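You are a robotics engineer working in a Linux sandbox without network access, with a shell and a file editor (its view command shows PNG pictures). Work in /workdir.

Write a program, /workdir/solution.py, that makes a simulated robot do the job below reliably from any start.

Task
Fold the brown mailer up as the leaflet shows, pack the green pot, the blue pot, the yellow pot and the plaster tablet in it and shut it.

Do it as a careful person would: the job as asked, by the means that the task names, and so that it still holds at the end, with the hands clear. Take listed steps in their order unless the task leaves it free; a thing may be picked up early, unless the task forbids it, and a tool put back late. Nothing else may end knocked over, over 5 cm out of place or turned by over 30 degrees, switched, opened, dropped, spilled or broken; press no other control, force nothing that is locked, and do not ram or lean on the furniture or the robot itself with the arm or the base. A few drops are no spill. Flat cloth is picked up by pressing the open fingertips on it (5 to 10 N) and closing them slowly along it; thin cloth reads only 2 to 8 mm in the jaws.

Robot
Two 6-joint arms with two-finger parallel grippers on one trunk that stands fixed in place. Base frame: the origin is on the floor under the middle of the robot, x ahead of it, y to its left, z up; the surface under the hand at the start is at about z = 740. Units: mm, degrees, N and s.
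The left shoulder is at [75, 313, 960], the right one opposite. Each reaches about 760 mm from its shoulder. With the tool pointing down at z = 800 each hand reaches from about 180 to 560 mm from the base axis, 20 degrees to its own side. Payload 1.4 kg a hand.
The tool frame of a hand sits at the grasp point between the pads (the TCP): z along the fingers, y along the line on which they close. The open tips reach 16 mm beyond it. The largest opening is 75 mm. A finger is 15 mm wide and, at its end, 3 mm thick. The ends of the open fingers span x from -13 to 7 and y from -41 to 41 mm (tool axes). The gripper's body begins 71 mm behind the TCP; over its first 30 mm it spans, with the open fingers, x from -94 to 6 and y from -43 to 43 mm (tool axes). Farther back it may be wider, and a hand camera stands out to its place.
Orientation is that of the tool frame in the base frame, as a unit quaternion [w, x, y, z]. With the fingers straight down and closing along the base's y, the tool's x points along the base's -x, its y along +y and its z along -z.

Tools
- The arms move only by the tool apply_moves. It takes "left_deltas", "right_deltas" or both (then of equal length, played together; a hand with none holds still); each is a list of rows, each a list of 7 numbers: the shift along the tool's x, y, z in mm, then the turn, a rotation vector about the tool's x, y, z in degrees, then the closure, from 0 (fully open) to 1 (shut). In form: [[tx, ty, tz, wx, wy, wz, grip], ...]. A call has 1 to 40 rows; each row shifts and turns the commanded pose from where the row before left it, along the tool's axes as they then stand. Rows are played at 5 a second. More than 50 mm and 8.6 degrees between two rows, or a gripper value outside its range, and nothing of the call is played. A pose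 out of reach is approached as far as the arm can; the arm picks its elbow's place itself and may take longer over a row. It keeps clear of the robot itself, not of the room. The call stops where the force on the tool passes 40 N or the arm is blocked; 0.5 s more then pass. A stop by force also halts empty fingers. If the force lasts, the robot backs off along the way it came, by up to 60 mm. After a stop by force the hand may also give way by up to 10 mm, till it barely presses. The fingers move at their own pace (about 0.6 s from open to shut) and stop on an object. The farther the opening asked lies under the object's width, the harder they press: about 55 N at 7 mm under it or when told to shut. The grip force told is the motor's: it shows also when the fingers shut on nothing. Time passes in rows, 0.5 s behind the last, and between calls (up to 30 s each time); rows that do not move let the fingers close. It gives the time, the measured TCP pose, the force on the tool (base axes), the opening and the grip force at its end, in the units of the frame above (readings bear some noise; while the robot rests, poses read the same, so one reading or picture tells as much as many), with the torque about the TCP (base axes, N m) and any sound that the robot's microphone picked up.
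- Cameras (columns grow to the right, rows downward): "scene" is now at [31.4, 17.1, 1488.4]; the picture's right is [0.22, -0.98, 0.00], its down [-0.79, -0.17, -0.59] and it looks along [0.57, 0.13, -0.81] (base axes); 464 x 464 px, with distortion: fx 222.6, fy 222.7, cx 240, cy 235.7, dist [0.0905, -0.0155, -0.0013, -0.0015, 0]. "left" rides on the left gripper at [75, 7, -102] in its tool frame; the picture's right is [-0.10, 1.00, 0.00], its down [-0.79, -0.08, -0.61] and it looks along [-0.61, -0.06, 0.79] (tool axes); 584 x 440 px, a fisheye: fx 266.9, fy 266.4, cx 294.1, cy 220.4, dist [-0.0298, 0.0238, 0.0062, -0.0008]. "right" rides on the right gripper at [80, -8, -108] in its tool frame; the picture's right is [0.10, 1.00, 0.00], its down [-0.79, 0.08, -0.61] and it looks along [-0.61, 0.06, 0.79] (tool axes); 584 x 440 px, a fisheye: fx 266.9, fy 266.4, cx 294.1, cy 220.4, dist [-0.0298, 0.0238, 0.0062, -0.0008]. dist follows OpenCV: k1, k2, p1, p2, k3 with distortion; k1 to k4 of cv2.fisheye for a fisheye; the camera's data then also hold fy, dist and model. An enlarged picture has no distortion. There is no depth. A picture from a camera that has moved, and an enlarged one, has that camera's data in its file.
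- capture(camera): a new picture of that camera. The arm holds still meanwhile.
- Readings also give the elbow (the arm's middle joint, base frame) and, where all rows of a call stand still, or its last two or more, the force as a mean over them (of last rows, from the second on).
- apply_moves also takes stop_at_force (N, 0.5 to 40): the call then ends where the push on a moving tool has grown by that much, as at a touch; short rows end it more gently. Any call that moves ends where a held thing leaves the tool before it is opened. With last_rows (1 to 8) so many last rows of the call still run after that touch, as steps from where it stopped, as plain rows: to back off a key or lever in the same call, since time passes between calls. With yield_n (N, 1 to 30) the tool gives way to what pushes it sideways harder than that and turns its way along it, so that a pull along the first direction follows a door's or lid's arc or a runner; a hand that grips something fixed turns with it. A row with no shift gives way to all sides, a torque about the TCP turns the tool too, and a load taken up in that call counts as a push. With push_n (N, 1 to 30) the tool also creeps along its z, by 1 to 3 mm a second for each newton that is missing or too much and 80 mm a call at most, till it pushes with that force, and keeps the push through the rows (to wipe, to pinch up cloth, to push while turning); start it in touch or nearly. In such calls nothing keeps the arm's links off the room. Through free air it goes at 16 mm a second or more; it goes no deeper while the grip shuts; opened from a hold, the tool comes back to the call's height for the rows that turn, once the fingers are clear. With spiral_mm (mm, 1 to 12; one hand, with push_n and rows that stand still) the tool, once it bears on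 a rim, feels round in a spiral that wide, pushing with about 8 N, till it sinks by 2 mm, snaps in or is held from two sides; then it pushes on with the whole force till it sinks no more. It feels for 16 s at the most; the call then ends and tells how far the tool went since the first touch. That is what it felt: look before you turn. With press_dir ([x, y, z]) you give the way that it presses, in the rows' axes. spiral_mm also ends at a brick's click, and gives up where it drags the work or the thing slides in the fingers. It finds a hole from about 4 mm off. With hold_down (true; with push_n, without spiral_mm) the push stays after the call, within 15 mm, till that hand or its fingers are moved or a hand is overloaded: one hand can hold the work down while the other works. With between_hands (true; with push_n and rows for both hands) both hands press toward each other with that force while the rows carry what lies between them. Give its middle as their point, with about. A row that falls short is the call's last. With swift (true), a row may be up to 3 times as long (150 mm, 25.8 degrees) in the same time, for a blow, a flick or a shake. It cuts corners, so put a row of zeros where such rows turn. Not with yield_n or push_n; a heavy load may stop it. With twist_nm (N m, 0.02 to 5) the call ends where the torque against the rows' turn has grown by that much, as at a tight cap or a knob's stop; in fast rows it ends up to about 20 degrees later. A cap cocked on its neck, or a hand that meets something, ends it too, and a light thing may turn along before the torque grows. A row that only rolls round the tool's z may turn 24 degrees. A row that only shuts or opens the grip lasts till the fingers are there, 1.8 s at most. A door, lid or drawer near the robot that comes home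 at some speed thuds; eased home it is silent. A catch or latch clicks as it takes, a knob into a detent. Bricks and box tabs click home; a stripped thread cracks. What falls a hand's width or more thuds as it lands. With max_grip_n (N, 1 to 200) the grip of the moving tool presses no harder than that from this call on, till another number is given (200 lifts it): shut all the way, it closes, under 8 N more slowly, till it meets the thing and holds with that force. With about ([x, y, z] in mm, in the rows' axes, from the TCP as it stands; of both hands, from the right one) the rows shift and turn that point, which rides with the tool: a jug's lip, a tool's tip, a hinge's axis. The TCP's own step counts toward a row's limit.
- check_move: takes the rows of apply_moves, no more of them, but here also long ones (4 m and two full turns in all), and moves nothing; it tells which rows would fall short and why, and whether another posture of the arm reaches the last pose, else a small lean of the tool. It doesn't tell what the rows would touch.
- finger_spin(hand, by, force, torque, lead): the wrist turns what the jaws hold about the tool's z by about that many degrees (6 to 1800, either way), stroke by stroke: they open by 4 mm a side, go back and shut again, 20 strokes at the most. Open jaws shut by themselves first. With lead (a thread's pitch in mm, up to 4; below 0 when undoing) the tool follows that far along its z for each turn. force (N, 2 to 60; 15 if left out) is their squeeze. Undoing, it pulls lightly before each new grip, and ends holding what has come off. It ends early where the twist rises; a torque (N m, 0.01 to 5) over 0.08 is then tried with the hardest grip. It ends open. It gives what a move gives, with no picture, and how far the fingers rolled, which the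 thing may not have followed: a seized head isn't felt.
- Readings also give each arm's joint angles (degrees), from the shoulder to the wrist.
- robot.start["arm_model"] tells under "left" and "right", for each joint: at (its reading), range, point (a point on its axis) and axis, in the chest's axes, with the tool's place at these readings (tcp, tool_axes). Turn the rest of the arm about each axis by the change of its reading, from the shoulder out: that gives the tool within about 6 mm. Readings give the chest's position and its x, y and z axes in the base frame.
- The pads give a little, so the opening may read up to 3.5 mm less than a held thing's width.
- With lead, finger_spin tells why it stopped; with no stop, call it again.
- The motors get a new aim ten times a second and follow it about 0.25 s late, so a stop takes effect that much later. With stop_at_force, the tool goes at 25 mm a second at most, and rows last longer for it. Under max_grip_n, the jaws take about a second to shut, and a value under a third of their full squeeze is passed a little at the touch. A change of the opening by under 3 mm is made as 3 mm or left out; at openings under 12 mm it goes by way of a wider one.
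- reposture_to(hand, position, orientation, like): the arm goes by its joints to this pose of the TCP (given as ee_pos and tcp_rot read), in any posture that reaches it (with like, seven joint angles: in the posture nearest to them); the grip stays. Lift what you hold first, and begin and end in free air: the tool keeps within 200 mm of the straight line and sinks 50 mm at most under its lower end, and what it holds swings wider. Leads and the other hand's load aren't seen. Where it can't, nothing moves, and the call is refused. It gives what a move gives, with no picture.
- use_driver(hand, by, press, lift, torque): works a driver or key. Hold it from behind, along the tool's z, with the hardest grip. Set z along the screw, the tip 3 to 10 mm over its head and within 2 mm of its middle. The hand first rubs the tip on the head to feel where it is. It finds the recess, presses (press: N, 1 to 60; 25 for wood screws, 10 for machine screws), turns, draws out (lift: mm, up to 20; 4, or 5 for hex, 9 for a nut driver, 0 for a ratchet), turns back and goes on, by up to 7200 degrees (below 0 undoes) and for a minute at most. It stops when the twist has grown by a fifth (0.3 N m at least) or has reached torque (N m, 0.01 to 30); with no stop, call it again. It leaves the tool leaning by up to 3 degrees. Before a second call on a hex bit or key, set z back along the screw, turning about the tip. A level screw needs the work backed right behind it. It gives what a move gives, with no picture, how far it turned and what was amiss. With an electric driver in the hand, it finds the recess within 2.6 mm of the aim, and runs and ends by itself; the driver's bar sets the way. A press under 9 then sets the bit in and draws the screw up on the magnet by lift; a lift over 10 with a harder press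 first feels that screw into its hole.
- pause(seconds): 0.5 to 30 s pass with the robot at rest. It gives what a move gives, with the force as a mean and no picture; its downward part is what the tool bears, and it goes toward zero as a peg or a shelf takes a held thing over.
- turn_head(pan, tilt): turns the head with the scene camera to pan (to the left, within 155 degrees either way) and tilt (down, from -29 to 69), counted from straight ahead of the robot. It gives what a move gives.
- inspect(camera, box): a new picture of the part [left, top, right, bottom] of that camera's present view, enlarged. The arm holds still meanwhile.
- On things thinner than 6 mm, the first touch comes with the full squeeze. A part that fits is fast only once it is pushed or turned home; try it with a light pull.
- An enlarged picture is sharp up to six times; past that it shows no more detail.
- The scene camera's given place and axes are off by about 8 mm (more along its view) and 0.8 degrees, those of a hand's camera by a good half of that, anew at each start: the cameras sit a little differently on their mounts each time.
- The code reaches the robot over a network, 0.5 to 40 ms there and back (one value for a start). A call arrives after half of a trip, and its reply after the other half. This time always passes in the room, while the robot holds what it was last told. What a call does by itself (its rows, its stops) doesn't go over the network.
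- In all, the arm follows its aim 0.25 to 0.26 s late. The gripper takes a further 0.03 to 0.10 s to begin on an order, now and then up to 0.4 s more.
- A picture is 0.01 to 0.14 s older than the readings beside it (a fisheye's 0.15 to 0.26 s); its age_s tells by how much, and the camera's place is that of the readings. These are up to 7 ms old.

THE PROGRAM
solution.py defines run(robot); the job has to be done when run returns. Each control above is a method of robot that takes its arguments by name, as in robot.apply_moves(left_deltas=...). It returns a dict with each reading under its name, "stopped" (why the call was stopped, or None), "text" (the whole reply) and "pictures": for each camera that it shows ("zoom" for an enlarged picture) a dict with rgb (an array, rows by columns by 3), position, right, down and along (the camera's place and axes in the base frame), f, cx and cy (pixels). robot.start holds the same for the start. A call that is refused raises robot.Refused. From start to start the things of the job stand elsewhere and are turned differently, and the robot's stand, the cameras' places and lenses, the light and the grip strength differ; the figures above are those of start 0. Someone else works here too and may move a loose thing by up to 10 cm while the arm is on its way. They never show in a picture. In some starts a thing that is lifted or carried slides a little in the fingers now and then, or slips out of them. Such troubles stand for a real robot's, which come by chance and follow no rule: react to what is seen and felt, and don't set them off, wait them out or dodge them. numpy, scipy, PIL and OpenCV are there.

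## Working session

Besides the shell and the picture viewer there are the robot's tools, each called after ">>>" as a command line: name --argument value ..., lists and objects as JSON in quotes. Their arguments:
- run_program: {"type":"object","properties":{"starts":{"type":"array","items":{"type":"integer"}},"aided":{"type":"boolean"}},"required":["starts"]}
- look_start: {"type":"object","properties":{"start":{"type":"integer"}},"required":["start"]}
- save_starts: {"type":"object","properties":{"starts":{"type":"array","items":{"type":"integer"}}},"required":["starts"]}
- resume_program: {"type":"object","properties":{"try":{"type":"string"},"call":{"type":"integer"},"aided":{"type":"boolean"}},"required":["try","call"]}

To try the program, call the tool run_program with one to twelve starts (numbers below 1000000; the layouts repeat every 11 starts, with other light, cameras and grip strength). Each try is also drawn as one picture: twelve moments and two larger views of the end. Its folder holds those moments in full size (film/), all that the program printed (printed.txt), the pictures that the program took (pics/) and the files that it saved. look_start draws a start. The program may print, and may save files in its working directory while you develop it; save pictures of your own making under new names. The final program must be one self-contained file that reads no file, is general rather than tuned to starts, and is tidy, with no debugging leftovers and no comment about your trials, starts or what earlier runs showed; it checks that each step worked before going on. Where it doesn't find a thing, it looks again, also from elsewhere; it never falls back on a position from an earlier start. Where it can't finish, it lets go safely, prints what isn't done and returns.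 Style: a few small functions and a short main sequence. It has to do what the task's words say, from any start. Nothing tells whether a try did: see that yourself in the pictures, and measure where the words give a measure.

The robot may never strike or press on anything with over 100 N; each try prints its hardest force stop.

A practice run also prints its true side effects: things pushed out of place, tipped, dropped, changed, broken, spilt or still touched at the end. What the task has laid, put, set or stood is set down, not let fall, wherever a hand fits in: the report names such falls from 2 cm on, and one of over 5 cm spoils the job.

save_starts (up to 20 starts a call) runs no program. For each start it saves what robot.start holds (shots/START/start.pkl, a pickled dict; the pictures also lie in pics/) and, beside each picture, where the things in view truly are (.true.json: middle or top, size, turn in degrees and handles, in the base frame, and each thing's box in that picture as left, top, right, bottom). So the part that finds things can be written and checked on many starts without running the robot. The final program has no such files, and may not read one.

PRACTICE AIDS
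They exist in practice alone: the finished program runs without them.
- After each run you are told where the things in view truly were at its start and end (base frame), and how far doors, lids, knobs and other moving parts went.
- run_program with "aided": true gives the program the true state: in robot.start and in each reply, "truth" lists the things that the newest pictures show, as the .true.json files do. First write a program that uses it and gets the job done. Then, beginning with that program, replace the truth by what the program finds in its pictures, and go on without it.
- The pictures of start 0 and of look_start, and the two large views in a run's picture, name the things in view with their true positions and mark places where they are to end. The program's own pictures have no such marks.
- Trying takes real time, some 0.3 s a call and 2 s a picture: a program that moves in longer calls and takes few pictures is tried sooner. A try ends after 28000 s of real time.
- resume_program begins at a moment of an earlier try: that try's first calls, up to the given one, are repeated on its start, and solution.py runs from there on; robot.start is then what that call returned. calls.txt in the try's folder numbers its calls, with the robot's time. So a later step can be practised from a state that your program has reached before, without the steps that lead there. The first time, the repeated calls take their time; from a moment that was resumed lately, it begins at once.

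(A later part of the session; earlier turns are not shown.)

```bash
cd /workdir; cat src/f_move.py src/g_lay.py
```

```text
from e_find import *

# ---------------------------------------------------------------- moving

class Trouble(Exception):
    """A step did not go as it should."""


def require(good, complaint):
    if not good:
        raise Trouble(complaint)


Aim = namedtuple('Aim', 'pose width tip force')
NONE = np.zeros(3)
OPEN = 75


def tool(z, x):
    """The tool's axes from the way the fingers point and the side that the camera is on."""
    x = unit(x - z * (x @ z))
    return np.array([x, np.cross(z, x), z]).T


def fingertip(pose, width, finger):
    """The tip of the finger on a given side, or the middle between the two, in the tool's frame."""
    return vec(1, np.sign(pose[:, 1] @ finger) * width / 2, 16)


class Hand(Arm):
    """An arm in motion. Places on the mailer are written for the right hand; the left one mirrors them."""

    def __init__(self, rig, h):
        super().__init__(rig.reply, h)
        self.rig, self.h, self.mirror = rig, h, vec(SIGN[h], 1, 1)
        self.aim, self.sense = None, np.zeros(6)
        self.restart()

    def restart(self):
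        self.command, self.goal = reading_pose(self.rig.reply, self.h), self.joints()

    def joints(self):
        return vec(self.rig.reply[self.h + '_joint angles'])[JOINTS] + self.error

    def pose(self):
        return self.forward(self.joints())[0]

    def width(self):
        return self.rig.reply[self.h + '_grip_width']

    def at(self, p, Q, width, force=NONE, finger=NONE, frame=None):
        """The aim that puts the fingertips at a place of the mailer's frame and pushes there with a force."""
        frame = frame or self.rig.mailer.pose
        Q = frame.Q @ (self.mirror[:, None] * Q * (1, SIGN[self.h], 1))
        tip = fingertip(Q, width, frame.Q @ (self.mirror * finger))
        return Aim(Pose(frame(self.mirror * p) - Q @ tip, Q), width, tip, frame.Q @ (self.mirror * force))

    def tip(self, frame=None):
        """Where the fingertip of the last aim is, in the mailer's frame."""
        return self.mirror * (frame or self.rig.mailer.pose).inv()(self.pose()(self.aim.tip))

    def upright(self, p, lean, width):
        """The aim over a place in the room, leaning away from the shoulder."""
        away = heading(bearing(p - self.points[0]))
        Q = tool(turn(np.cross(away, Z) * lean) @ -Z, -away)
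        return Aim(Pose(p - Q @ (1, 0, 16), Q), width, vec(1, 0, 16), NONE)

    def lean_to_reach(self, p):
        return max(0, (np.linalg.norm((p - self.points[0])[:2]) - 455) / 4.4)

    def solve(self, aim):
        q, miss = self.inverse(aim.pose, self.goal)
        require(miss < 10, 'a place is out of reach')
        return q

    def target(self, aim, q):
        """The pose to command so that the soft joints come to rest at q, pushing as aimed."""
        _, points, axes = self.forward(q)
        self.sense = np.where(np.abs(q - self.goal) > .15, np.sign(q - self.goal), self.sense)
        torque = np.cross(axes, aim.pose(aim.tip) - points) @ aim.force / 1000
        self.aim, self.goal = aim, q
        q = q - self.error + np.degrees(torque / SPRING) + FRICTION * self.sense
        return self.forward(np.clip(q, *(self.limits + (.7, -.7)).T))[0]

    def rows_to(self, pose, step):
        return int(max(np.linalg.norm(pose.p - self.command.p) / step, np.linalg.norm(pose.minus(self.command)[3:]) / 8)) + 1

    def rows(self, pose, width, n):
        Q, shift = self.command.Q, (pose.p - self.command.p) / n
        spin = rotvec(Q.T @ pose.Q) / n
        self.command = pose
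        return [[*map(float, np.r_[shift @ Q @ turn(spin * i), spin, np.clip(1 - width / OPEN, 0, 1)])] for i in range(n)]

    def go(self, *aims, step=15, **options):
        """Through the aims, in straight lines."""
        self.rig.move({self: aims}, step, **options)

    def swing(self, q, width):
        """Aims that lead to a posture with all joints turning evenly."""
        n = int(np.abs(q - self.goal).max() / 5.5) + 1
        return [Aim(self.forward(a)[0], width, vec(1, 0, 16), NONE) for a in np.linspace(self.goal, q, n + 1)[1:]]

    def travel(self, aim):
        self.go(*self.swing(self.solve(aim), aim.width)[:-1], aim, step=48)

    def let_go(self, width, back=60, then=NONE):
        """Opens where it is, draws back along the fingers, and goes on by a shift in the mailer's frame."""
        pose, tip = Pose(self.pose().p, self.aim.pose.Q), self.aim.tip
        drawn = pose @ Pose((0, 0, -back))
        away = Pose(self.rig.mailer.pose.Q @ (self.mirror * then)) @ drawn
        self.go(Aim(pose, self.aim.width, tip, NONE), *[Aim(p, width, tip, NONE) for p in (pose, pose, drawn, away)], step=22, max_grip_n=200)

    def home(self):
        self.travel(self.upright(vec(310, -360 * SIGN[self.h], TABLE + 200), 0, OPEN))


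class Rig:
    """The robot, and what it knows of the mailer."""

    def __init__(self, robot):
        self.robot, self.reply, self.clicks = robot, robot.start, 0
        self.hands = {h: Hand(self, h) for h in (L, R)}
        self.head, self.lens = Pose(), robot.start['pictures']['scene']
        self.mailer, self.holder, self.table = Mailer(Pose()), None, None

    def note(self, reply):
        self.reply = reply
        self.clicks += 'click' in str(reply.get('heard'))

    def move(self, ways, step=15, **options):
        """Takes one hand or both through their aims."""
        rows = {hand.h + '_deltas': [] for hand in ways}
        for aims in zip(*ways.values()):
            poses = [hand.target(aim, hand.solve(aim)) for hand, aim in zip(ways, aims)]
            n = max(hand.rows_to(pose, step) for hand, pose in zip(ways, poses))
            for hand, aim, pose in zip(ways, aims, poses):
                rows[hand.h + '_deltas'] += hand.rows(pose, aim.width, n)
        for i in range(0, max(map(len, rows.values())), 40):
            self.note(self.robot.apply_moves(**{k: r[i:i + 40] for k, r in rows.items()}, **options))
            if self.reply['stopped'] or any('out of reach' in k for k in self.reply):
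                for hand in ways:
                    hand.restart()
                raise Trouble(self.reply['stopped'] or 'the arms were in each other\'s way')

    def wait(self, seconds):
        self.note(self.robot.pause(seconds=seconds))

    def view(self, picture, pose):
        spheres = np.vstack([hand.spheres(hand.joints(), hand.width()) for hand in self.hands.values()])
        return View(picture, pose, spheres[np.linalg.norm(spheres[:, :3] - pose.p, axis=1) > spheres[:, 3] + 8])

    def from_hand(self, hand):
        time.sleep(.3)
        picture = self.robot.capture(camera=hand.h)['pictures'][hand.h]
        hand.posture = hand.inverse(camera_pose(picture) @ hand.told_mount.inv(), hand.joints() - hand.error)[0]
        return self.view(picture, hand.forward(hand.posture + hand.error)[0] @ hand.mount)

    def from_head(self, points=None):
        """The scene camera's view, or the part of it that holds the points, enlarged."""
        if points is None:
            picture = self.lens = self.robot.capture(camera='scene')['pictures']['scene']
        else:
            size = np.array(self.lens['rgb'].shape[1::-1])
            uv = project(self.lens, camera_pose(self.lens) @ self.head, points)
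            half = np.clip((np.ptp(uv, axis=0) / size).max() / 2, 1 / 12, .5) * size
            middle = np.clip((uv.min(0) + uv.max(0)) / 2, half, size - half)
            picture = self.robot.inspect(camera='scene', box=[*map(float, np.r_[middle - half, middle + half])])['pictures']['zoom']
        return self.view(picture, camera_pose(picture) @ self.head)

    def look(self, hand=None, expect=None, doubt=None):
        """Finds the mailer anew. expect: hinges' likely angles; doubt: hinges' ranges to search."""
        mailer = self.mailer.folded(expect or {})
        corners = mailer.pose(np.vstack(mailer.solids()))
        views = [self.from_hand(hand)] if hand else []
        views.append(self.from_head(corners + 45 * unit(corners - corners.mean(0))))
        mailer, quality = settle(views, mailer, doubt or {})
        if quality < .5:
            yaw = bearing(mailer.pose.Q[:, 0])
            rough = find_mailer(self.from_head(), mailer, self.mailer.pose.p, 150, yaw + np.arange(-50, 51, 5))
            mailer, quality = max((mailer, quality), settle(views, rough, doubt or {}), key=lambda r: r[1])
        require(quality > .3, 'the mailer is not to be made out')
        self.mailer = mailer
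        return mailer.angles
from f_move import *

# ---------------------------------------------------------------- getting ready

SURVEY = [(19, 11, 113, 31, 83, -107), (62, 32, 97, 37, 130, -74), (12, 40, 83, 66, 47, 12), (6, 24, 107, 36, 43, 76), (39, 54, 48, 78, 88, 105)]
SQUARE = -90                      # the mailer's turn when its front faces the robot
ASKEW = SQUARE + 58               # and while its back wall is creased


def yaw_of(pose):
    return bearing(pose.Q[:, 0])


def sight_blank(rig, camera, view, blank):
    """A sighting of the flat blank by a camera whose errors are not yet known, if it is a good one."""
    best = []
    for start in (blank, find_mailer(view, blank, blank.pose.p, 120, yaw_of(blank.pose) + np.arange(-30, 31, 5))):
        model, info = fit([view], start, np.r_[20, 20, 20, 4, 4, 4, [.01] * len(HINGES)], (32, 26, 20, 14, 9, 6, 4, 3, 3))
        best.append((*support([view], model), model, info))
    found, due, model, info = max(best, key=lambda b: b[0])
    at = view.pose if camera == 'scene' else rig.hands[camera].posture
    return [sighting(camera, at, view, model, info)] if found > max(60, .7 * due) else []


def find_blank(rig):
    view = rig.from_head()
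    rig.mailer = find_mailer(view, Mailer(Pose()), vec(470, 30, 0), 260, range(0, 360, 5))
    return sight_blank(rig, 'scene', rig.from_head(grid(rig.mailer.pose(MIDDLE), 260, 260).reshape(-1, 3)), rig.mailer)


def survey(rig):
    """Looks at the flat blank from many sides, to learn where cameras and fingers truly are."""
    rig.note(rig.robot.turn_head(pan=0, tilt=60))
    for hand in rig.hands.values():
        hand.home()
    sightings = find_blank(rig)
    require(sightings, 'the flat mailer is not to be seen')
    for h, hand in rig.hands.items():
        seen = []
        for q in SURVEY:
            hand.go(*hand.swing(vec(q), OPEN), step=48)
            view = rig.from_hand(hand)
            seen += sight_blank(rig, h, view, rig.mailer)
            fingers, info = fit([view], Fingers(view.pose @ hand.mount.inv(), OPEN), vec(15, 15, 15, 1.5, 1.5, 1.5), (12, 9, 6, 4, 3, 2, 1.5, 1.5))
            if support([view], fingers, 1)[0] > 42:
                sightings.append(sighting(h, hand.posture, view, fingers, info))
        hand.home()
        require(len(seen) > 2, 'the hand\'s camera does not show the mailer')
        sightings += seen
    before = rig.mailer.pose
    sightings += find_blank(rig)
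    require(np.linalg.norm(rig.mailer.pose.p - before.p) < 12, 'the mailer was moved')
    place, rig.head, _ = calibrate(rig.hands, before, sightings)
    rig.mailer = Mailer(place)
    for hand in rig.hands.values():
        hand.goal = hand.joints()
    rig.table = find_table(rig.from_head(), rig.mailer)


def spot(rig, name):
    """Where the head sees a thing on the table, or None."""
    view = rig.from_head()
    for _ in range(4):
        rough = find_thing(view, name, vec(470, 0, 0), 480)[1]
        score, pose = find_thing(rig.from_head(grid(rough.p, 70, 70).reshape(-1, 3)), name, rough.p, 25)
        if score > .55:
            return pose
        view.spheres = np.vstack([view.spheres, (*rough.p + 20 * Z, 45)])
    return None


def search(rig, name):
    """Where a thing is: as the head sees it, with the hands out of the way, or else as a hand sees it from above."""
    pose = spot(rig, name)
    if not pose:
        for hand in rig.hands.values():
            hand.home()
        pose = spot(rig, name)
    for hand in rig.hands.values():
        for y in (-330, -120):
            if not pose:
                hand.travel(hand.upright(vec(400, y * SIGN[hand.h], TABLE + 260), 10, OPEN))
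                score, seen = find_thing(rig.from_hand(hand), name, vec(480, y * SIGN[hand.h], 0), 280)
                pose = seen if score > .55 else None
                hand.home()
    require(pose, f'the {name} is not to be seen')
    return pose


def grasp_aim(hand, name, thing, lean, height, width):
    """The aim that has the pads at the middle of a thing; the tablet is taken by its ends."""
    aim = hand.upright(thing.p, lean, width)
    spin = wrap(yaw_of(thing) - bearing(aim.pose.Q[:, 1]), 180) if len(THINGS[name].yaws) > 1 else 0
    Q = turn(0, 0, spin) @ aim.pose.Q
    return aim._replace(pose=Pose(thing.p + (height + 11) * Z - Q @ (-3, 0, 4), Q))


def pick(rig, name, thing):
    """Takes a thing up; gives the hand and the thing's pose in it."""
    hand = min(rig.hands.values(), key=lambda hand: hand.lean_to_reach(thing.p) + np.linalg.norm(thing.p - hand.points[0]) / 99)
    lean = max(12, hand.lean_to_reach(thing.p))
    hand.travel(grasp_aim(hand, name, thing, lean, 130, OPEN))
    for height, span in ((130, 125), (50, 60)):
        hand.go(grasp_aim(hand, name, thing, lean, height, OPEN), step=35)
        score, thing = find_thing(rig.from_hand(hand), name, thing.p, span)
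        require(score > .45, f'the {name} is not where it was')
        lean = max(12, hand.lean_to_reach(thing.p))
    hand.go(*(grasp_aim(hand, name, thing, lean, z, OPEN) for z in (45, 25, 7)), step=12)
    hand.go(hand.aim._replace(width=0), max_grip_n=25)
    require(abs(hand.width() - THINGS[name].width) < 9, f'the {name} is not in the hand')
    held = hand.pose().inv() @ thing
    held.p[1] -= (held.p + held.Q[:, 2] * 18)[1]
    return hand, held


def carrying(hand, held, p, yaw):
    """The aim that has a held thing upright with its foot at p and the jaws' line at a bearing."""
    Q = turn(0, 0, yaw - bearing(held.Q[1])) @ held.Q.T
    return Aim(Pose(p - Q @ held.p, Q), 0, vec(1, 0, 16), NONE)


def park(rig, name, thing, place):
    hand, held = pick(rig, name, thing)
    start, end = bearing(hand.aim.pose.Q[:, 1]), bearing(hand.upright(place, 0, 0).pose.Q[:, 1])
    way = [carrying(hand, held, thing.p + (place - thing.p) * t + 42 * Z, start + wrap(end - start) * t) for t in np.linspace(0, 1, 5)]
    hand.go(*way, step=30)
    hand.go(*(carrying(hand, held, place + z * Z, end) for z in (12, 5, -1)), step=7)
    require(hand.width() > 20, f'the {name} slipped out')
    hand.let_go(hand.width() + 22, 0, 90 * Z)


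def work_places(rig):
    """Where the flat blank is to lie, and where the box is then folded."""
    y = np.clip(rig.table.left - 370, -45, 25)
    return on_table(max(400, rig.table.front + 125), y + 15, SQUARE), on_table(max(400, rig.table.front + 70), y, SQUARE)


def between(a, b, t):
    """The blank part of the way from one place to another, turning about its middle."""
    yaw = yaw_of(a) + wrap(yaw_of(b) - yaw_of(a)) * t
    return on_table(*(a(MIDDLE) * (1 - t) + b(MIDDLE) * t - turn(0, 0, yaw) @ MIDDLE)[:2], yaw)


def route(rig):
    """The places that the flat blank is slid through; a big turn is made near the table's front."""
    here, goal = rig.mailer.pose, work_places(rig)[0]
    if abs(wrap(yaw_of(here) - SQUARE)) < 45:
        return [here, goal]
    middle = vec(max(395, rig.table.front + 110), goal.p[1], TABLE)
    return [here, *(on_table(*(middle - p.Q @ MIDDLE)[:2], yaw_of(p)) for p in (here, goal)), goal]


def room_needed(rig):
    """For the points of the table: how far each is from where the mailer and the hands will sweep."""
    flat, work = work_places(rig)
    stops = [*route(rig), on_table(*work.p[:2], ASKEW), work]
    shapes = [between(a, b, t)(s) for a, b in zip(stops, stops[1:]) for t in np.linspace(0, 1, 12) for s in OUTLINES]
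    shapes.append(work([(-255, -70, 0), (255, -70, 0), (255, 45, 0), (-255, 45, 0)]))
    clear = np.ones(rig.table.room.shape, np.uint8)
    for shape in shapes:
        cv2.fillPoly(clear, [np.int32((shape - rig.table.points[0, 0])[:, :2] / 2.5)], 0)
    return cv2.distanceTransform(clear, cv2.DIST_L2, 5) * 2.5


def clear_table(rig):
    """Sets the things that are in the way, or hard to reach, to the side."""
    for _ in range(9):
        things = {name: search(rig, name) for name in THINGS}
        rig.table = find_table(rig.from_head(), rig.mailer)
        points, apart = rig.table.points, room_needed(rig)
        reach = np.min([np.linalg.norm((points - hand.points[0])[..., :2], axis=2) for hand in rig.hands.values()], 0)
        gaps = {name: np.linalg.norm(points - thing.p, axis=2) for name, thing in things.items()}
        awkward = [n for n in things if apart.flat[gaps[n].argmin()] < 32 or reach.flat[gaps[n].argmin()] > 530]
        if not awkward:
            return
        name = min(awkward, key=lambda n: things[n].p[0])
        others = np.min([gaps[n] for n in things if n != name], 0)
        room = np.where(gaps[name] < 60, np.minimum(rig.table.left - points[..., 1], points[..., 0] - rig.table.front), rig.table.room)
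        lack = sum(np.maximum(0, a) for a in (48 - apart, 35 - room, 78 - others, reach - 500, 250 - reach))
        cost = 30 * lack + .3 * gaps[name] - np.minimum(apart, 75) - np.minimum(room, 70) + 9e3 * (points[..., 1] * things[name].p[1] < 0)
        park(rig, name, things[name], points.reshape(-1, 3)[cost.argmin()])
    raise Trouble('there is no room on the table')


def drag(rig, goal, press=14):
    """Slides the flat blank with a fingertip of each hand."""
    here = rig.mailer.pose
    spin = wrap(yaw_of(goal) - yaw_of(here))
    n = int(max(np.linalg.norm(goal(MIDDLE) - here(MIDDLE)) / 14, abs(spin) / 6)) + 2
    tracks = {hand: np.array([between(here, goal, t)(MIDDLE) + 90 * heading(-90 * SIGN[h] + spin * (t - .5)) + 3 * Z for t in np.linspace(0, 1, n)])
              for h, hand in rig.hands.items()}

    def aims(*stops):
        return {hand: [hand.upright(P[i] + z * Z, max(15, *map(hand.lean_to_reach, P)), 0)
                       ._replace(force=down * (pull * unit(np.gradient(P, axis=0)[i] + 1e-6) - Z)) for i, z, down, pull in stops]
                for hand, P in tracks.items()}

    for hand, (aim,) in aims((0, 55, 0, 0)).items():
        hand.travel(aim)
    rig.move(aims(*[(0, z, 0, 0) for z in (35, 18, 10, 5, 0)], *[(0, 0, press * k, 0) for k in (.5, 1, 1)]), 25)
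    rig.move(aims(*[(i, 0, press, .3) for i in range(n)], (-1, 0, press, 0), (-1, 0, press / 2, 0), (-1, 8, 0, 0), (-1, 55, 0, 0)), 25)
    rig.mailer = Mailer(goal, rig.mailer.angles)


def lay_square(rig):
    """Brings the flat blank in front of the robot, with its lid at the far side."""
    for _ in range(12):
        rig.look()
        here, *stops = route(rig)
        off = here.minus(stops[-1])
        if abs(off[0]) < 12 and abs(off[1]) < 25 and abs(off[5]) < 6:
            return
        goal = stops[0] if len(stops) == 1 or np.linalg.norm(stops[0].p - here.p) > 40 else stops[1]
        drag(rig, between(here, goal, min(1, 62 / (abs(wrap(yaw_of(goal) - yaw_of(here))) + .1))))
    raise Trouble('the mailer does not slide')
```

```bash
cd /workdir; cat src/h_fold.py src/i_shut.py src/j_main.py hook.py solution.py
```

```text
from g_lay import *

# ---------------------------------------------------------------- folding the tray

def slope(angle):
    """The way along a panel that rises towards the front at an angle."""
    return turn(-angle, 0, 0) @ -Y


def wall_point(u, pitch, angle, r):
    """A place r up the front wall, which stands at an angle to the table while the base is pitched up about its back edge."""
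    return vec(u, 49, 1.5) + 98.2 * slope(pitch) + r * slope(angle)


def wall_tool(angle, lean):
    return turn(90 - angle, 0, 0) @ turn(0, lean, 0) @ tool(-Z, X)


def side_tool(lean, aside):
    return turn(0, lean, 0) @ turn(aside, 0, 0) @ tool(-Z, -Y)


def end_tool(lean, spin):
    return turn(0, 0, spin) @ turn(0, lean, 0) @ tool(-Z, -X)


class Holder:
    """A hand that pinches the front wall."""

    def __init__(self, hand, lean, angle=85):
        self.hand, self.lean, self.frame = hand, lean, hand.rig.mailer.pose
        self.u, v, z = hand.tip()
        self.r = z - 1.5
        self.shift = (v - wall_point(0, 0, angle, self.r)[1]) * Y

    def at(self, pitch, angle, press=10, frame=None):
        p = wall_point(self.u, pitch, angle, self.r) + self.shift
        return self.hand.at(p, wall_tool(angle, self.lean), 0, -press * Z, frame=frame or self.frame)

    def go(self, *stops, step=15):
        self.hand.go(*(self.at(*stop) for stop in stops), step=step)
        require(self.hand.width() > 1, 'the front wall slipped out')


def release(rig, angle=65):
    """The holder lets the front wall down to an angle and leaves it."""
    holder, rig.holder = rig.holder, None
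    if holder:
        holder.hand.go(holder.at(0, angle, 0))
        holder.hand.let_go(30, 75, vec(90, 0, 40))
        rig.mailer.angles['front'] = min(rig.mailer.angles['front'], angle)


def hold_front(rig, hand, lean, u=55):
    """Has the hand hold the creased front wall upright."""
    if rig.holder and rig.holder.hand is hand:
        return
    release(rig)
    angle = np.clip(rig.look(doubt={'front': (10, 90)})['front'], 35, 88)
    hand.travel(hand.at(wall_point(u, 0, angle, 100) + vec(20, 0, 40), wall_tool(angle, lean), 40))
    angle = np.clip(rig.look(hand)['front'], 35, 88)
    hand.go(*(hand.at(wall_point(u, 0, angle, r), wall_tool(angle, lean), w) for r, w in ((90, 40), (60, 40), (22, 40), (22, 26), (22, 15), (22, 7), (22, 0), (22, 0))))
    require(1 < hand.width() < 5, 'the front wall is not in the hand')
    hand.go(*(hand.at(wall_point(u, 0, a, 22), wall_tool(a, lean), 0, -8 * Z) for a in np.linspace(angle, 85, 4)), step=10)
    rig.look(expect={'front': 85})
    rig.holder = Holder(hand, lean)


def lift_front(rig):
    """The right hand holds the back wall down; a finger of the left rolls up the front edge, gets under it and pinches it."""
    left, right, u = rig.hands[L], rig.hands[R], 40

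    def finger(p, angle, lean, spin, force=NONE):
        return left.at(p, turn(0, 0, -spin) @ wall_tool(angle, lean), 64, force, finger=-Y - Z)

    def press(z, force=NONE):
        return right.at((35, 82, z), tool(turn(0, 0, -15) @ turn(0, 22, 0) @ -Z, heading(-25)), 0, force)

    left.travel(finger((u, -112, 55), 76, -8, 15))
    rig.look(left)
    right.travel(press(70))
    right.go(press(12), press(7), press(3), press(3, (0, -2, -22)), step=25)
    rig.look(left)
    left.go(*(finger((u, -111, z), 76, -8, 15, f * -Z) for z, f in ((10, 0), (6, 0), (2, 0), (-1, 3))))
    z = left.tip()[2]
    left.go(finger((u, -100, z), 76, -8, 15, (0, 0, -3)), finger((u, -100, z), 76, -8, 15, (0, 6, -3)), step=8)
    touch = vec(0, left.tip()[1] + 100, z)

    def raised(pitch, angle, lean, spin, r, push):
        p = wall_point(u, pitch, pitch, r) - 1.5 * slope(pitch + 90) + touch * (pitch < 40)
        return finger(p, angle, lean, spin, -push * slope(pitch) + (.5 + pitch / 60) * slope(pitch + 90))

    left.go(*(raised(*a, 51, 6) for a in ((0, 76, -8, 15), (2, 76, -8, 15), (4, 76, 0, 15), (5, 76, 15, 15), (5, 76, 30, 15),
                                          (6, 66, 30, 5), (8, 56, 30, 0), (14, 52, 30, 0), (20, 50, 30, 0))), step=8)
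    right.go(press(3, (0, -3, -14)), step=25)
    left.go(*(raised(pitch, 50, 30, 0, r, push) for pitch, r, push in ((28, 46, 5), (36, 36, 3), (44, 26, 1), (50, 20, 0))), step=8)
    left.go(*(left.at(wall_point(u, 50, 50, 20), wall_tool(50, 30), w, 1.5 * slope(140)) for w in (49, 34, 19, 7, 0, 0)))
    right.go(press(5), right.at((60, 90, 60), rig.mailer.pose.Q.T @ right.aim.pose.Q, 0), right.at((220, 60, 120), rig.mailer.pose.Q.T @ right.aim.pose.Q, 0), step=30)
    require(1 < left.width() < 5, 'the front edge did not come up')
    rig.holder = Holder(left, 30)
    rig.holder.u, rig.holder.r, rig.holder.shift = u, 20, NONE


def crease_back(rig, pitch):
    """The holder turns the base over on to the back wall, then sets it down with the front wall raised."""
    holder, work = rig.holder, work_places(rig)[1]

    def at(frame, pitch, angle, rise=0, back=0, press=0):
        return holder.at(pitch, angle, press, frame @ Pose((0, -back, rise)))

    def turned(t):
        return on_table(*work.p[:2], SQUARE + (ASKEW - SQUARE) * t)

    askew, start = turned(1), holder.frame
    way = [at(between(start, askew @ Pose((0, -30, 0)), t), pitch + (60 - pitch) * t, max(pitch, 50) + 15 * t, 8) for t in np.linspace(0, 1, 8)]
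    way += [at(askew, a, a, 0, back, 4) for a, back in zip(range(70, 141, 10), (30, 30, 25, 15, 5, 0, 0, 0))]
    holder.hand.go(*way, at(askew, 156, 156, press=10))
    rig.wait(5)
    way = [at(askew, a, a, rise) for a, rise in ((135, 5), (120, 15), (105, 20), (90, 20), (75, 20))]
    way += [at(turned(1 - t), 70 - 50 * t, 75 + 15 * t, 12) for t in np.linspace(0, 1, 8)]
    holder.hand.go(*way, at(work, 8, 90, 5), step=20)
    holder.frame = work
    holder.go((0, 85, 8), step=8)
    rig.mailer = Mailer(work, rig.mailer.angles)
    rig.look(expect={'front': 85, 'back': 80}, doubt={'back': (50, 100)})
    rig.holder = Holder(holder.hand, holder.lean)


def raise_walls(rig):
    """Leaflet 2: the front and back walls."""
    angles = rig.look()
    if angles['front'] < 20:
        rig.holder = None
        lay_square(rig)
        lift_front(rig)
        crease_back(rig, 50)
    if rig.mailer.angles['back'] < 68:
        hold_front(rig, rig.hands[L], 30, 40)
        crease_back(rig, 0)
    require(rig.mailer.angles['back'] > 62, 'the back wall does not stay up')


def fold_ear(rig, hand, wall):
    name, side = f'{hand.h} {wall} ear', -1 if wall == 'front' else 1
    flip, Q = vec(1, -side, 1), end_tool(33, 10 * (side < 0))

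    def at(angle, r=32, gap=3, push=0, shift=NONE):
        hinge = vec(99.7, side * (49 + 18.5 / np.tan(np.radians(rig.mailer.angles[wall]))), 20)
        return hand.at(hinge + flip * (r * heading(angle) - gap * heading(angle + 90)) + shift, Q, 0, flip * push * heading(angle + 90))

    hand.travel(at(-45, 40, shift=vec(45, 0, 60)))
    rig.look(hand)
    hand.go(at(-45, 40, shift=vec(45, 0, 35)), at(-45, 40, shift=vec(45, 0, 10)), at(-45, 40), step=20)
    hand.go(at(-20, 36), *(at(a, min(32, 38 - a / 14), push=1.5) for a in (0, 15, 30, 45, 60, 75, 90, 110, 130, 150)), at(165, 26, 0, 2), step=10)
    rig.wait(3)
    hand.go(*(at(a, 30, 8) for a in (115, 90, 60)), at(50, 30, 10, shift=vec(35, 0, 25)), at(50, 30, 10, shift=vec(70, 0, 50)), step=20)
    require(rig.look(hand, {name: 95}, {name: (0, 130)})[name] > 75, f'the {name} does not stay in')


def fold_ears(rig, h):
    """Leaflet 3, on one side."""
    for wall in ('front', 'back'):
        if rig.mailer.angles[f'{h} {wall} ear'] < 75:
            hold_front(rig, rig.hands[OTHER[h]], 30 if h == R else 15, 40 if h == R else 55)
            fold_ear(rig, rig.hands[h], wall)


def side_aim(hand, u, z, lean, width, press=0, v=-12, aside=25):
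    """Jaws across the side wall; the place is that of the upper, inner finger."""
    return hand.at((u, v, z), side_tool(lean, aside), width, -press * Z, finger=Z - X)


def crease_side(rig):
    """The holder pitches the base so that the right hand gets under the side flap and can crease it."""
    hand, name = rig.hands[R], 'right outer'
    if rig.mailer.angles[name] > 25:
        return

    def way(*stops):
        return [side_aim(hand, u, z, 45, 0, v=-20, aside=15) for u, z in stops]

    hold_front(rig, rig.hands[L], 30, 40)
    hand.travel(*way((265, 60)))
    rig.look(hand)
    rig.holder.go((10, 88, 0), (20, 88, 0), (30, 88, 0))
    hand.go(*way((228, 12), (196, 10), (190, 28)), step=10)
    rig.holder.go((15, 82, 0), (5, 75, 0), (0, 75, 10))
    hand.go(*way((178, 48), (160, 68), (135, 82), (110, 86), (95, 84)), step=10)
    rig.wait(2)
    hand.go(*way((125, 82), (160, 66), (195, 45), (245, 55)))
    require(rig.look(hand, {name: 42, 'front': 75}, {name: (0, 70)})[name] > 25, 'the right side wall does not stay up')


def bear_on_ears(rig):
    """The left hand's fingers press on the left ears, which stands the front and back walls up; the holder leaves."""
    hand = rig.hands[L]

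    def at(z, width, press=0, aside=.3):
        return hand.at((76, 2, z), end_tool(40, 4), width, (0, aside * press, -press))

    hold_front(rig, rig.hands[R], 15)
    rig.holder.go((0, 80))
    hand.travel(at(100, 44))
    rig.look(hand, {'front': 80})
    hand.go(at(85, 44), at(70, 44), at(58, 44), at(54, 44), at(50, 44), at(46, 44, 4))
    rig.move({hand: [at(43, 36, 6), at(40, 28, 8), at(37, 20, 12), at(36, 14, 12)],
              rig.holder.hand: [rig.holder.at(0, a, 5) for a in (85, 90, 94, 94)]}, 6)
    hand.go(at(36, 14, 12, 0))
    release(rig, 92)
    hand.go(at(36, 14, 6, 0), at(36, 19, 6, 0), at(36, 19, 6, 0))


def roll_side(rig, hand):
    """Leaflet 4 and 5 on one side: up with the wall, over the ears, and down till its tab clicks. The hand keeps its pinch."""
    def way(*stops):
        return [side_aim(hand, *stop) for stop in stops]

    clicks, h = rig.clicks, hand.h
    hand.go(*way((185, 42, 45, 0), (172, 57, 45, 15), (163, 66, 45, 35), (154, 72, 45, 58), (134, 80, 45, 58), (114, 82, 45, 58), (96, 78, 45, 62)), step=10)
    hand.go(*way((82, 73, 45, 66), (70, 66, 45, 66), (66, 50, 32, 62), (69, 36, 20, 54), (75, 23, 10, 44), (81, 14, 5, 34, 2), (86, 13, 5, 24, 2)), step=8)
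    hand.go(*way(*[(98, 13, 3, 0)] * 8), step=8, max_grip_n=25)
    for lean in (-6, -15, -20):
        if rig.clicks == clicks:
            hand.go(*way(*[(99, 13, lean, 0, 10)] * 2), step=8)
    hand.go(*way(*[(99, 13, 0, 0)] * 2))
    require(rig.clicks > clicks, f'the {h} tab did not click')
    rig.mailer.angles.update({f'{h} outer': 90, f'{h} top': 82, f'{h} inner': 98, f'{h} front ear': 90, f'{h} back ear': 90, 'front': 88, 'back': 87})


def roll_right(rig):
    hand = rig.hands[R]
    bear_on_ears(rig)
    hand.travel(side_aim(hand, 235, 55, 45, 0))
    rig.look(hand, {'front': 88, 'back': 87})
    roll_side(rig, hand)
    rig.hands[L].let_go(35, 0, vec(0, 0, 80))


def roll_left(rig):
    """The right hand tips the tray by its finished wall so that the left one gets under the other flap."""
    left, right = rig.hands[L], rig.hands[R]
    left.travel(side_aim(left, 260, 60, 45, 0))
    rig.look(left)
    grip, foot = right.aim, rig.mailer.pose((104, 0, 0))

    def tipped(angle, press=0):
        return grip._replace(pose=grip.pose.moved(np.r_[NONE, angle * rig.mailer.pose.Q[:, 1]], foot), force=-press * Z)

    right.go(tipped(5), tipped(11))
    left.go(*(side_aim(left, u, z, 45, 0) for u, z in ((228, 14), (194, 12), (190, 30))), step=10)
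    right.go(tipped(4), tipped(0, 10))
    roll_side(rig, left)
    for hand in (left, right):
        hand.let_go(26, 0, vec(0, 0, 85))
from h_fold import *

# ---------------------------------------------------------------- packing and shutting

BERTHS = {'green pot': (-57, -57), 'blue pot': (-8, -18), 'yellow pot': (31, 21), 'plaster tablet': (67, 58)}   # lowered at, slid to


def pack(rig, name):
    """Lowers a thing into the tray and slides it up to its neighbour."""
    hand, held = pick(rig, name, search(rig, name))
    above, berth = BERTHS[name]
    side = SIGN[hand.h]

    def at(u, v, z):
        return carrying(hand, held, rig.mailer.pose((u, v, z)), yaw_of(rig.mailer.pose) + 90 + 90 * (1 + side) * 0)

    raise NotImplementedError
from i_shut import *
"""Development wrapper: logs truth beside estimates, saves states and the data of each look."""
import sys,pickle,glob,os,io,re; sys.path.insert(0,'/workdir/src')
import j_main as J, f_move as F, g_lay as G
from j_main import *
np.set_printoptions(precision=1,suppress=True,linewidth=220)
TN={n:'brown mailer '+{'front':'front wall','back':'back wall','flap':'tuck flap'}.get(n,n.replace('outer','outer wall').replace('inner','inner wall').replace('top','wall top').replace('wing','lid wing')) for n in HINGES}
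short=lambda n:n.replace('left ','L').replace('right ','R').replace('front ear','fe').replace('back ear','be').replace('outer','out').replace('inner','in').replace('front','F').replace('back','B')
class Spy:
    def __init__(s,robot,n=0): s.r=robot; s.n=n; s.start=robot.start; s.Refused=robot.Refused; s.truth={}; s.t=robot.start['clock']
    def __getattr__(s,name):
        def f(**k):
            r=getattr(s.r,name)(**k); s.n+=name!='check_move'; s.t=r.get('clock',s.t)
            if name in('capture','inspect'): s.truth.update({t['name']:t for t in r.get('truth',[])})
            for k in r:
                if 'leant' in k or 'out of reach' in k or k=='heard': log('  !',k,str(r[k])[:110])
            return r
        return f
LOG=[]; SPY=None; SAVE=True
def log(*a):
    s=io.StringIO(); print(f'{SPY.n}@{SPY.t:.0f}',*a,file=s); LOG.append(s.getvalue())
    with open('log.txt','a') as f: f.write(s.getvalue())
def truth_of(T):
    t=T.get('brown mailer'); return (on_table(*t['centre'][:2],t['yaw']) if t else None),{n:T[TN[n]]['now'] for n in HINGES if TN[n] in T and 'now' in T[TN[n]]}
look0,settle0=Rig.look,F.settle; VIEWS=[]
def settle1(views,m,doubt):
    r=settle0(views,m,doubt); VIEWS.append(([(v.lens,v.pose,v.spheres) for v in views],m,doubt,r)); return r
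F.settle=settle1
def look1(rig,hand=None,expect=None,doubt=None):
    SPY.truth={}; VIEWS.clear()
    try: return look0(rig,hand,expect,doubt)
    finally:
        if VIEWS:
            m,q=max((v[3] for v in VIEWS),key=lambda r:r[1]); tp,ta=truth_of(SPY.truth)
            if SAVE: pickle.dump((VIEWS[0],tp,ta,getattr(rig,'gauge',None)),open(f'look{SPY.n:04d}.pkl','wb'))
            e=(getattr(rig,'gauge',Pose())@m.pose).minus(tp)[[0,1,5]] if tp else ''
            log('look',sys._getframe(1).f_code.co_name,hand.h[0] if hand else '-',f'q{q:.2f}'+'*'*(len(VIEWS)>1),np.round([*m.pose.p[:2],yaw_of(m.pose)]).astype(int),'err',e,' '.join(f'{short(n)}{a:.0f}'+(f'/{ta[n]:.0f}' if n in ta and abs(ta[n]-a)>3 else '' if n in ta else '?') for n,a in m.angles.items() if abs(a)>4 or abs(ta.get(n,0))>4))
Rig.look=look1
move0=Rig.move
def move1(rig,ways,step=15,**o):
    f=sys._getframe(1)
    while f.f_code.co_name in('go','travel','move1','let_go','home'): f=f.f_back
    try: move0(rig,ways,step,**o)
    finally:
        for hand in ways:
            M=rig.mailer.pose; want=hand.mirror*M.inv()(hand.aim.pose(hand.aim.tip)); T={t['name']:t for t in rig.reply.get('truth',[])}
            log('  .',f.f_code.co_name,f.f_lineno,hand.h[0],np.round(want).astype(int),'off',np.round(hand.tip()-want).astype(int),f'w{hand.width():.1f}','F',round(np.linalg.norm(rig.reply[hand.h+'_ft_force'])))
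Rig.move=move1
cal0=G.calibrate
def cal1(arms,blank,S):
    r=cal0(arms,blank,S); rig=arms[L].rig; tp=truth_of(SPY.truth)[0]
    if tp: rig.gauge=tp@r[0].inv()
    log('cal',len(S),round(r[2].cost),r[0].minus(tp)[[0,1,5]] if tp else '',r[1].p,*[(a.error,(a.told_mount.inv()@a.mount).p) for a in arms.values()]); return r
G.calibrate=cal1
def checkpoint(rig,name):
    rig.wait(.5); r,rig.robot=rig.robot,None; rep=rig.reply; rig.reply={k:v for k,v in rep.items() if k!='pictures'}
    if SAVE: pickle.dump((rig,SPY.n,name),open(f'state_{name}.pkl','wb'))
    rig.robot=r; log('== done',name,time.strftime('%X'))
def begin(robot,resume=None):
    global SPY
    if robot.start['clock']>0 and resume:
        for f in sorted(glob.glob('/workdir/runs/*/state_*.pkl'))[::-1]:
            rig,n,name=pickle.load(open(f,'rb'))
            if abs(rig.reply['clock']-robot.start['clock'])<.25 and np.allclose(rig.reply['left_ee_pos'],robot.start['left_ee_pos'],atol=1.5):
                SPY=rig.robot=Spy(robot,n); log('resumed',f); return rig,name
        raise SystemExit('no state')
    SPY=Spy(robot); return Rig(SPY),None
import sys; sys.path.insert(0,'/workdir')
import hook,traceback
from hook import *
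def run(robot):
    rig,done=begin(robot,True)
    steps=[('survey',survey),('clear',clear_table),('square',lay_square),('walls',raise_walls),('earsR',lambda r:fold_ears(r,R)),('side',crease_side),('earsL',lambda r:fold_ears(r,L)),('rollR',roll_right),('rollL',roll_left)]
    if done: steps=steps[[n for n,_ in steps].index(done)+1:]
    for name,f in steps:
        try: f(rig)
        except Trouble as e: log('TROUBLE',name,e); print('TROUBLE',name,str(e)[:100]); rig.from_head(grid(rig.mailer.pose.p,250,250).reshape(-1,3)); [rig.from_hand(h) for h in rig.hands.values()]; break
        except Exception: log(traceback.format_exc()); print(traceback.format_exc()[-400:]); break
        checkpoint(rig,name)
    else: print('all done')
```

```bash
cd /workdir; grep -n "^def " s2.py | tail -60; cat dry.py
```

```text
5:def need(c):
7:def other(h): return L if h==R else R
8:def say(b,h,m=''): print(m,b.sb(h,*names(h)).replace('-99','.'),b.last[h+'_grip_width'])
10:def note(b,h):
13:def hold(b,beta,theta,N=10):
16:def ears(b,h):
29:def letgo(b,h,theta=65):
33:def pinch(b,h,U=55,t=55,lean=15):
37:def under(b,h):
45:def rails(b,h,N=12,lam=40,u=76):
52:def relax(b,h):
54:def roll(b,h,V=-12,vl=25,grip=25):
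64:def rise(b,h):
68:def under2(b,h,V=-12,vl=25):
73:def seat(b,h,V=-5,vl=25):
78:def peek(b,*P):
82:def pack(b,h,name,P,u,yaw=None,lean=15):
94:def home(b,h):
96:def lidsay(b,m=''):
99:def grab(b,h,U=55,lean=25):
103:def wing(b,h,top=155,z=96,dwell=3):
116:def carry(b,x,y,yaw,theta=86):
122:def wing2(b,h,top=158,lean=25,dwell=3):
129:def flap(b,h,top=90,lean=35,U=45,dwell=3,back=12):
136:def toptool(h,t,lean): return walltool(h,t,lean)
137:def top(b,h,U=35,lean=30,z=164):
141:def untop(b,h):
143:def wing3(b,h,z=100,w=45,dwell=3,spinz=8):
151:def flap2(b,h,top=74,lean=30,U=35,r=16,dwell=3,back=14):
157:def shut(b,h,lean=28,U=0):
170:def wing3(b,h,z=100,w=45,dwell=3,spinz=8):
178:def wing4(b,h,lean=48,z=100,r=20,dwell=3):
189:def shut(b,h,lean=28,U=0,r=28):
204:def wing3(b,h,z=100,w=45,dwell=3,spinz=8):
210:def unwing(b,h,z=100):
213:def vtool(b,h,U=35,lean=28):
220:def vgrip(b,h):
225:def shut(b,h):
233:def shut(b,h):
"""Kinematic dry run of solution.py: joint margins, table clearance and hand-hand clearance."""
import sys,json,pickle,runpy,numpy as np
from scipy.spatial.distance import cdist
from scipy.spatial.transform import Rotation as Ro
from kin import Kin
def finger_pts(w):
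    P=[]
    for z,x0,t in [(16,-4,2),(8,-9,4),(0,-15,6),(-10,-24,9),(-20,-36,13),(-30,-50,18),(-40,-70,23),(-48,-92,25),(-58,-94,25),(-70,-94,25)]:
        for x in np.linspace(x0,6,int((6-x0)/12)+2):
            for s in(-1,1):
                for y in(w/2,w/2+t): P.append([x,s*y,z])
    return np.array(P)
def box(x,y,z,st=14):
    g=[np.linspace(a,b,int((b-a)/st)+2) for a,b in(x,y,z)]; P=np.stack(np.meshgrid(*g),-1).reshape(-1,3)
    return P[np.any([(P[:,i]==g[i][0])|(P[:,i]==g[i][-1]) for i in range(3)],0)]
BODY=np.vstack([box((-94,6),(-43,43),(-90,-62)),box((-82,-8),(-36,36),(-150,-90)),box((58,104),(-24,24),(-135,-95)),box((0,60),(-8,8),(-140,-125))])
def hand(p,R,w): return np.vstack([finger_pts(w),BODY])@R.T+p
def envelope(p,R,w,pts):
    F=finger_pts(w); H=hand(p,R,w); A=[np.linspace(pts[i],pts[i+1],n) for i,n in((1,8),(2,14),(3,6),(4,4))]
    return np.vstack([H]+A),np.r_[np.full(len(F),7.),np.where(BODY[:,0]>7,7.,14.),np.full(28,54.),np.full(4,25.)]
PART=['fin']*len(finger_pts(0))+['cam' if x>7 else 'body' for x in BODY[:,0]]+['upper']*8+['fore']*14+['w1']*6+['w2']*4
class Refused(Exception): pass
class Fake:
    Refused=Refused; phys=True
    def __init__(s,n,start=None):
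        st=pickle.load(open(f'/workdir/shots/{n}/start.pkl','rb')); s.k={h:Kin(st,h) for h in('left','right')}
        s.pics=dict(st['pictures'],zoom=st['pictures']['scene']); s.start=start or st; s.start.setdefault('truth',json.load(open(f'/workdir/shots/{n}/pics/000_scene.true.json'))['things']+[dict(name='brown mailer '+x,now=0) for x in ('front wall','back wall','lid')])
        s.q={h:np.array(s.start[h+'_joint angles'])[[0,1,3,4,5,6]] for h in s.k}
        s.p={h:s.k[h].fk(s.q[h])[0] for h in s.k}; s.R={h:s.k[h].fk(s.q[h])[1] for h in s.k}; s.w={h:75. for h in s.k}; s.n=0; s.t=0
    def reply(s,**k):
        r=dict(s.start); r['clock']=round(s.t,1)
        for h in s.k:
            q=Ro.from_matrix(s.R[h]).as_quat(); r[h+'_ee_pos']=s.p[h].tolist(); r[h+'_tcp_rot']=[q[3],*q[:3]]; r[h+'_joint angles']=np.insert(s.q[h],2,0).round(1).tolist(); r[h+'_grip_width']=s.w[h]
        r['pictures']=s.pics; return r
    def cloud(s,h):
        P,r=envelope(s.p[h],s.R[h],s.w[h],s.k[h].fk(s.q[h])[2]); return P,r
    def apply_moves(s,left_deltas=None,right_deltas=None,**k):
        s.n+=1; D={h:d for h,d in(('left',left_deltas),('right',right_deltas)) if d}; n=len(list(D.values())[0]); assert n<=40; s.t+=.2*n+.5
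        bad={}
        for i in range(n):
            for h,d in D.items():
                r=np.array(d[i]); assert np.linalg.norm(r[:3])<=50 and np.linalg.norm(r[3:6])<=8.6,r
                s.p[h]=s.p[h]+s.R[h]@r[:3]; s.R[h]=s.R[h]@Ro.from_rotvec(np.radians(r[3:6])).as_matrix(); s.w[h]=75*(1-r[6])
                s.q[h],e,m=s.k[h].ik(s.p[h],s.R[h],s.q[h])
                if e>1 or m<3: bad[h+' joints']=(s.q[h].round().tolist(),round(e))
                P=s.cloud(h)[0]; tipz=(s.p[h][2]+(s.R[h]@np.array([[0,0],[s.w[h]/2,-s.w[h]/2],[16,16]]))[2]).min()
                H=hand(s.p[h],s.R[h],s.w[h]); body=H[((H-s.p[h])@s.R[h][:,2])<-25][:,2].min()+max(0,740-tipz)
                if body<748 and s.phys: bad[h+' body z']=round(body-740)
            (A,a),(B,b)=s.cloud('left'),s.cloud('right'); D2=cdist(A,B)-a[:,None]-b; soft=np.isin(PART,['fin','cam'])*(0 if s.phys else 99); D2=D2+soft[:,None]+soft; d=D2.min(); ia,ib=divmod(D2.argmin(),len(B))
            if d<0: bad['gap']=min(bad.get('gap',(99,)),(round(d),PART[ia],PART[ib],i))
            for h in D:
                P,r=s.cloud(h); e=(np.linalg.norm(np.maximum(0,np.maximum([-60,-380,880]-P,P-[130,380,925])),axis=1)-np.minimum(r,45))[np.array(PART)!='upper'].min()
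                if e<0: bad[h+' plate']=round(e)
        if bad: print('!! call',s.n,bad)
        return s.reply()
    def __getattr__(s,name):
        def f(**k): s.n+=1; return s.reply()
        return f
if __name__=='__main__':
    import io,contextlib,dev
    dev.DRY=True
    for phys in(False,True):
        f=Fake(int(sys.argv[1])) if sys.argv[1].isdigit() else Fake(0,pickle.load(open(f'/workdir/last_{sys.argv[1]}.pkl','rb')))
        f.phys=phys; out=io.StringIO()
        if phys: dev.KP[:]=1e9
        try:
            with contextlib.redirect_stdout(out): runpy.run_path(sys.argv[2] if len(sys.argv)>2 else 'solution.py')['run'](f)
        finally:
            print('\n'.join(l for l in out.getvalue().split('\n') if l.startswith('!!'))); print('phys' if phys else 'cmd','calls',f.n,'time',round(f.t))
```

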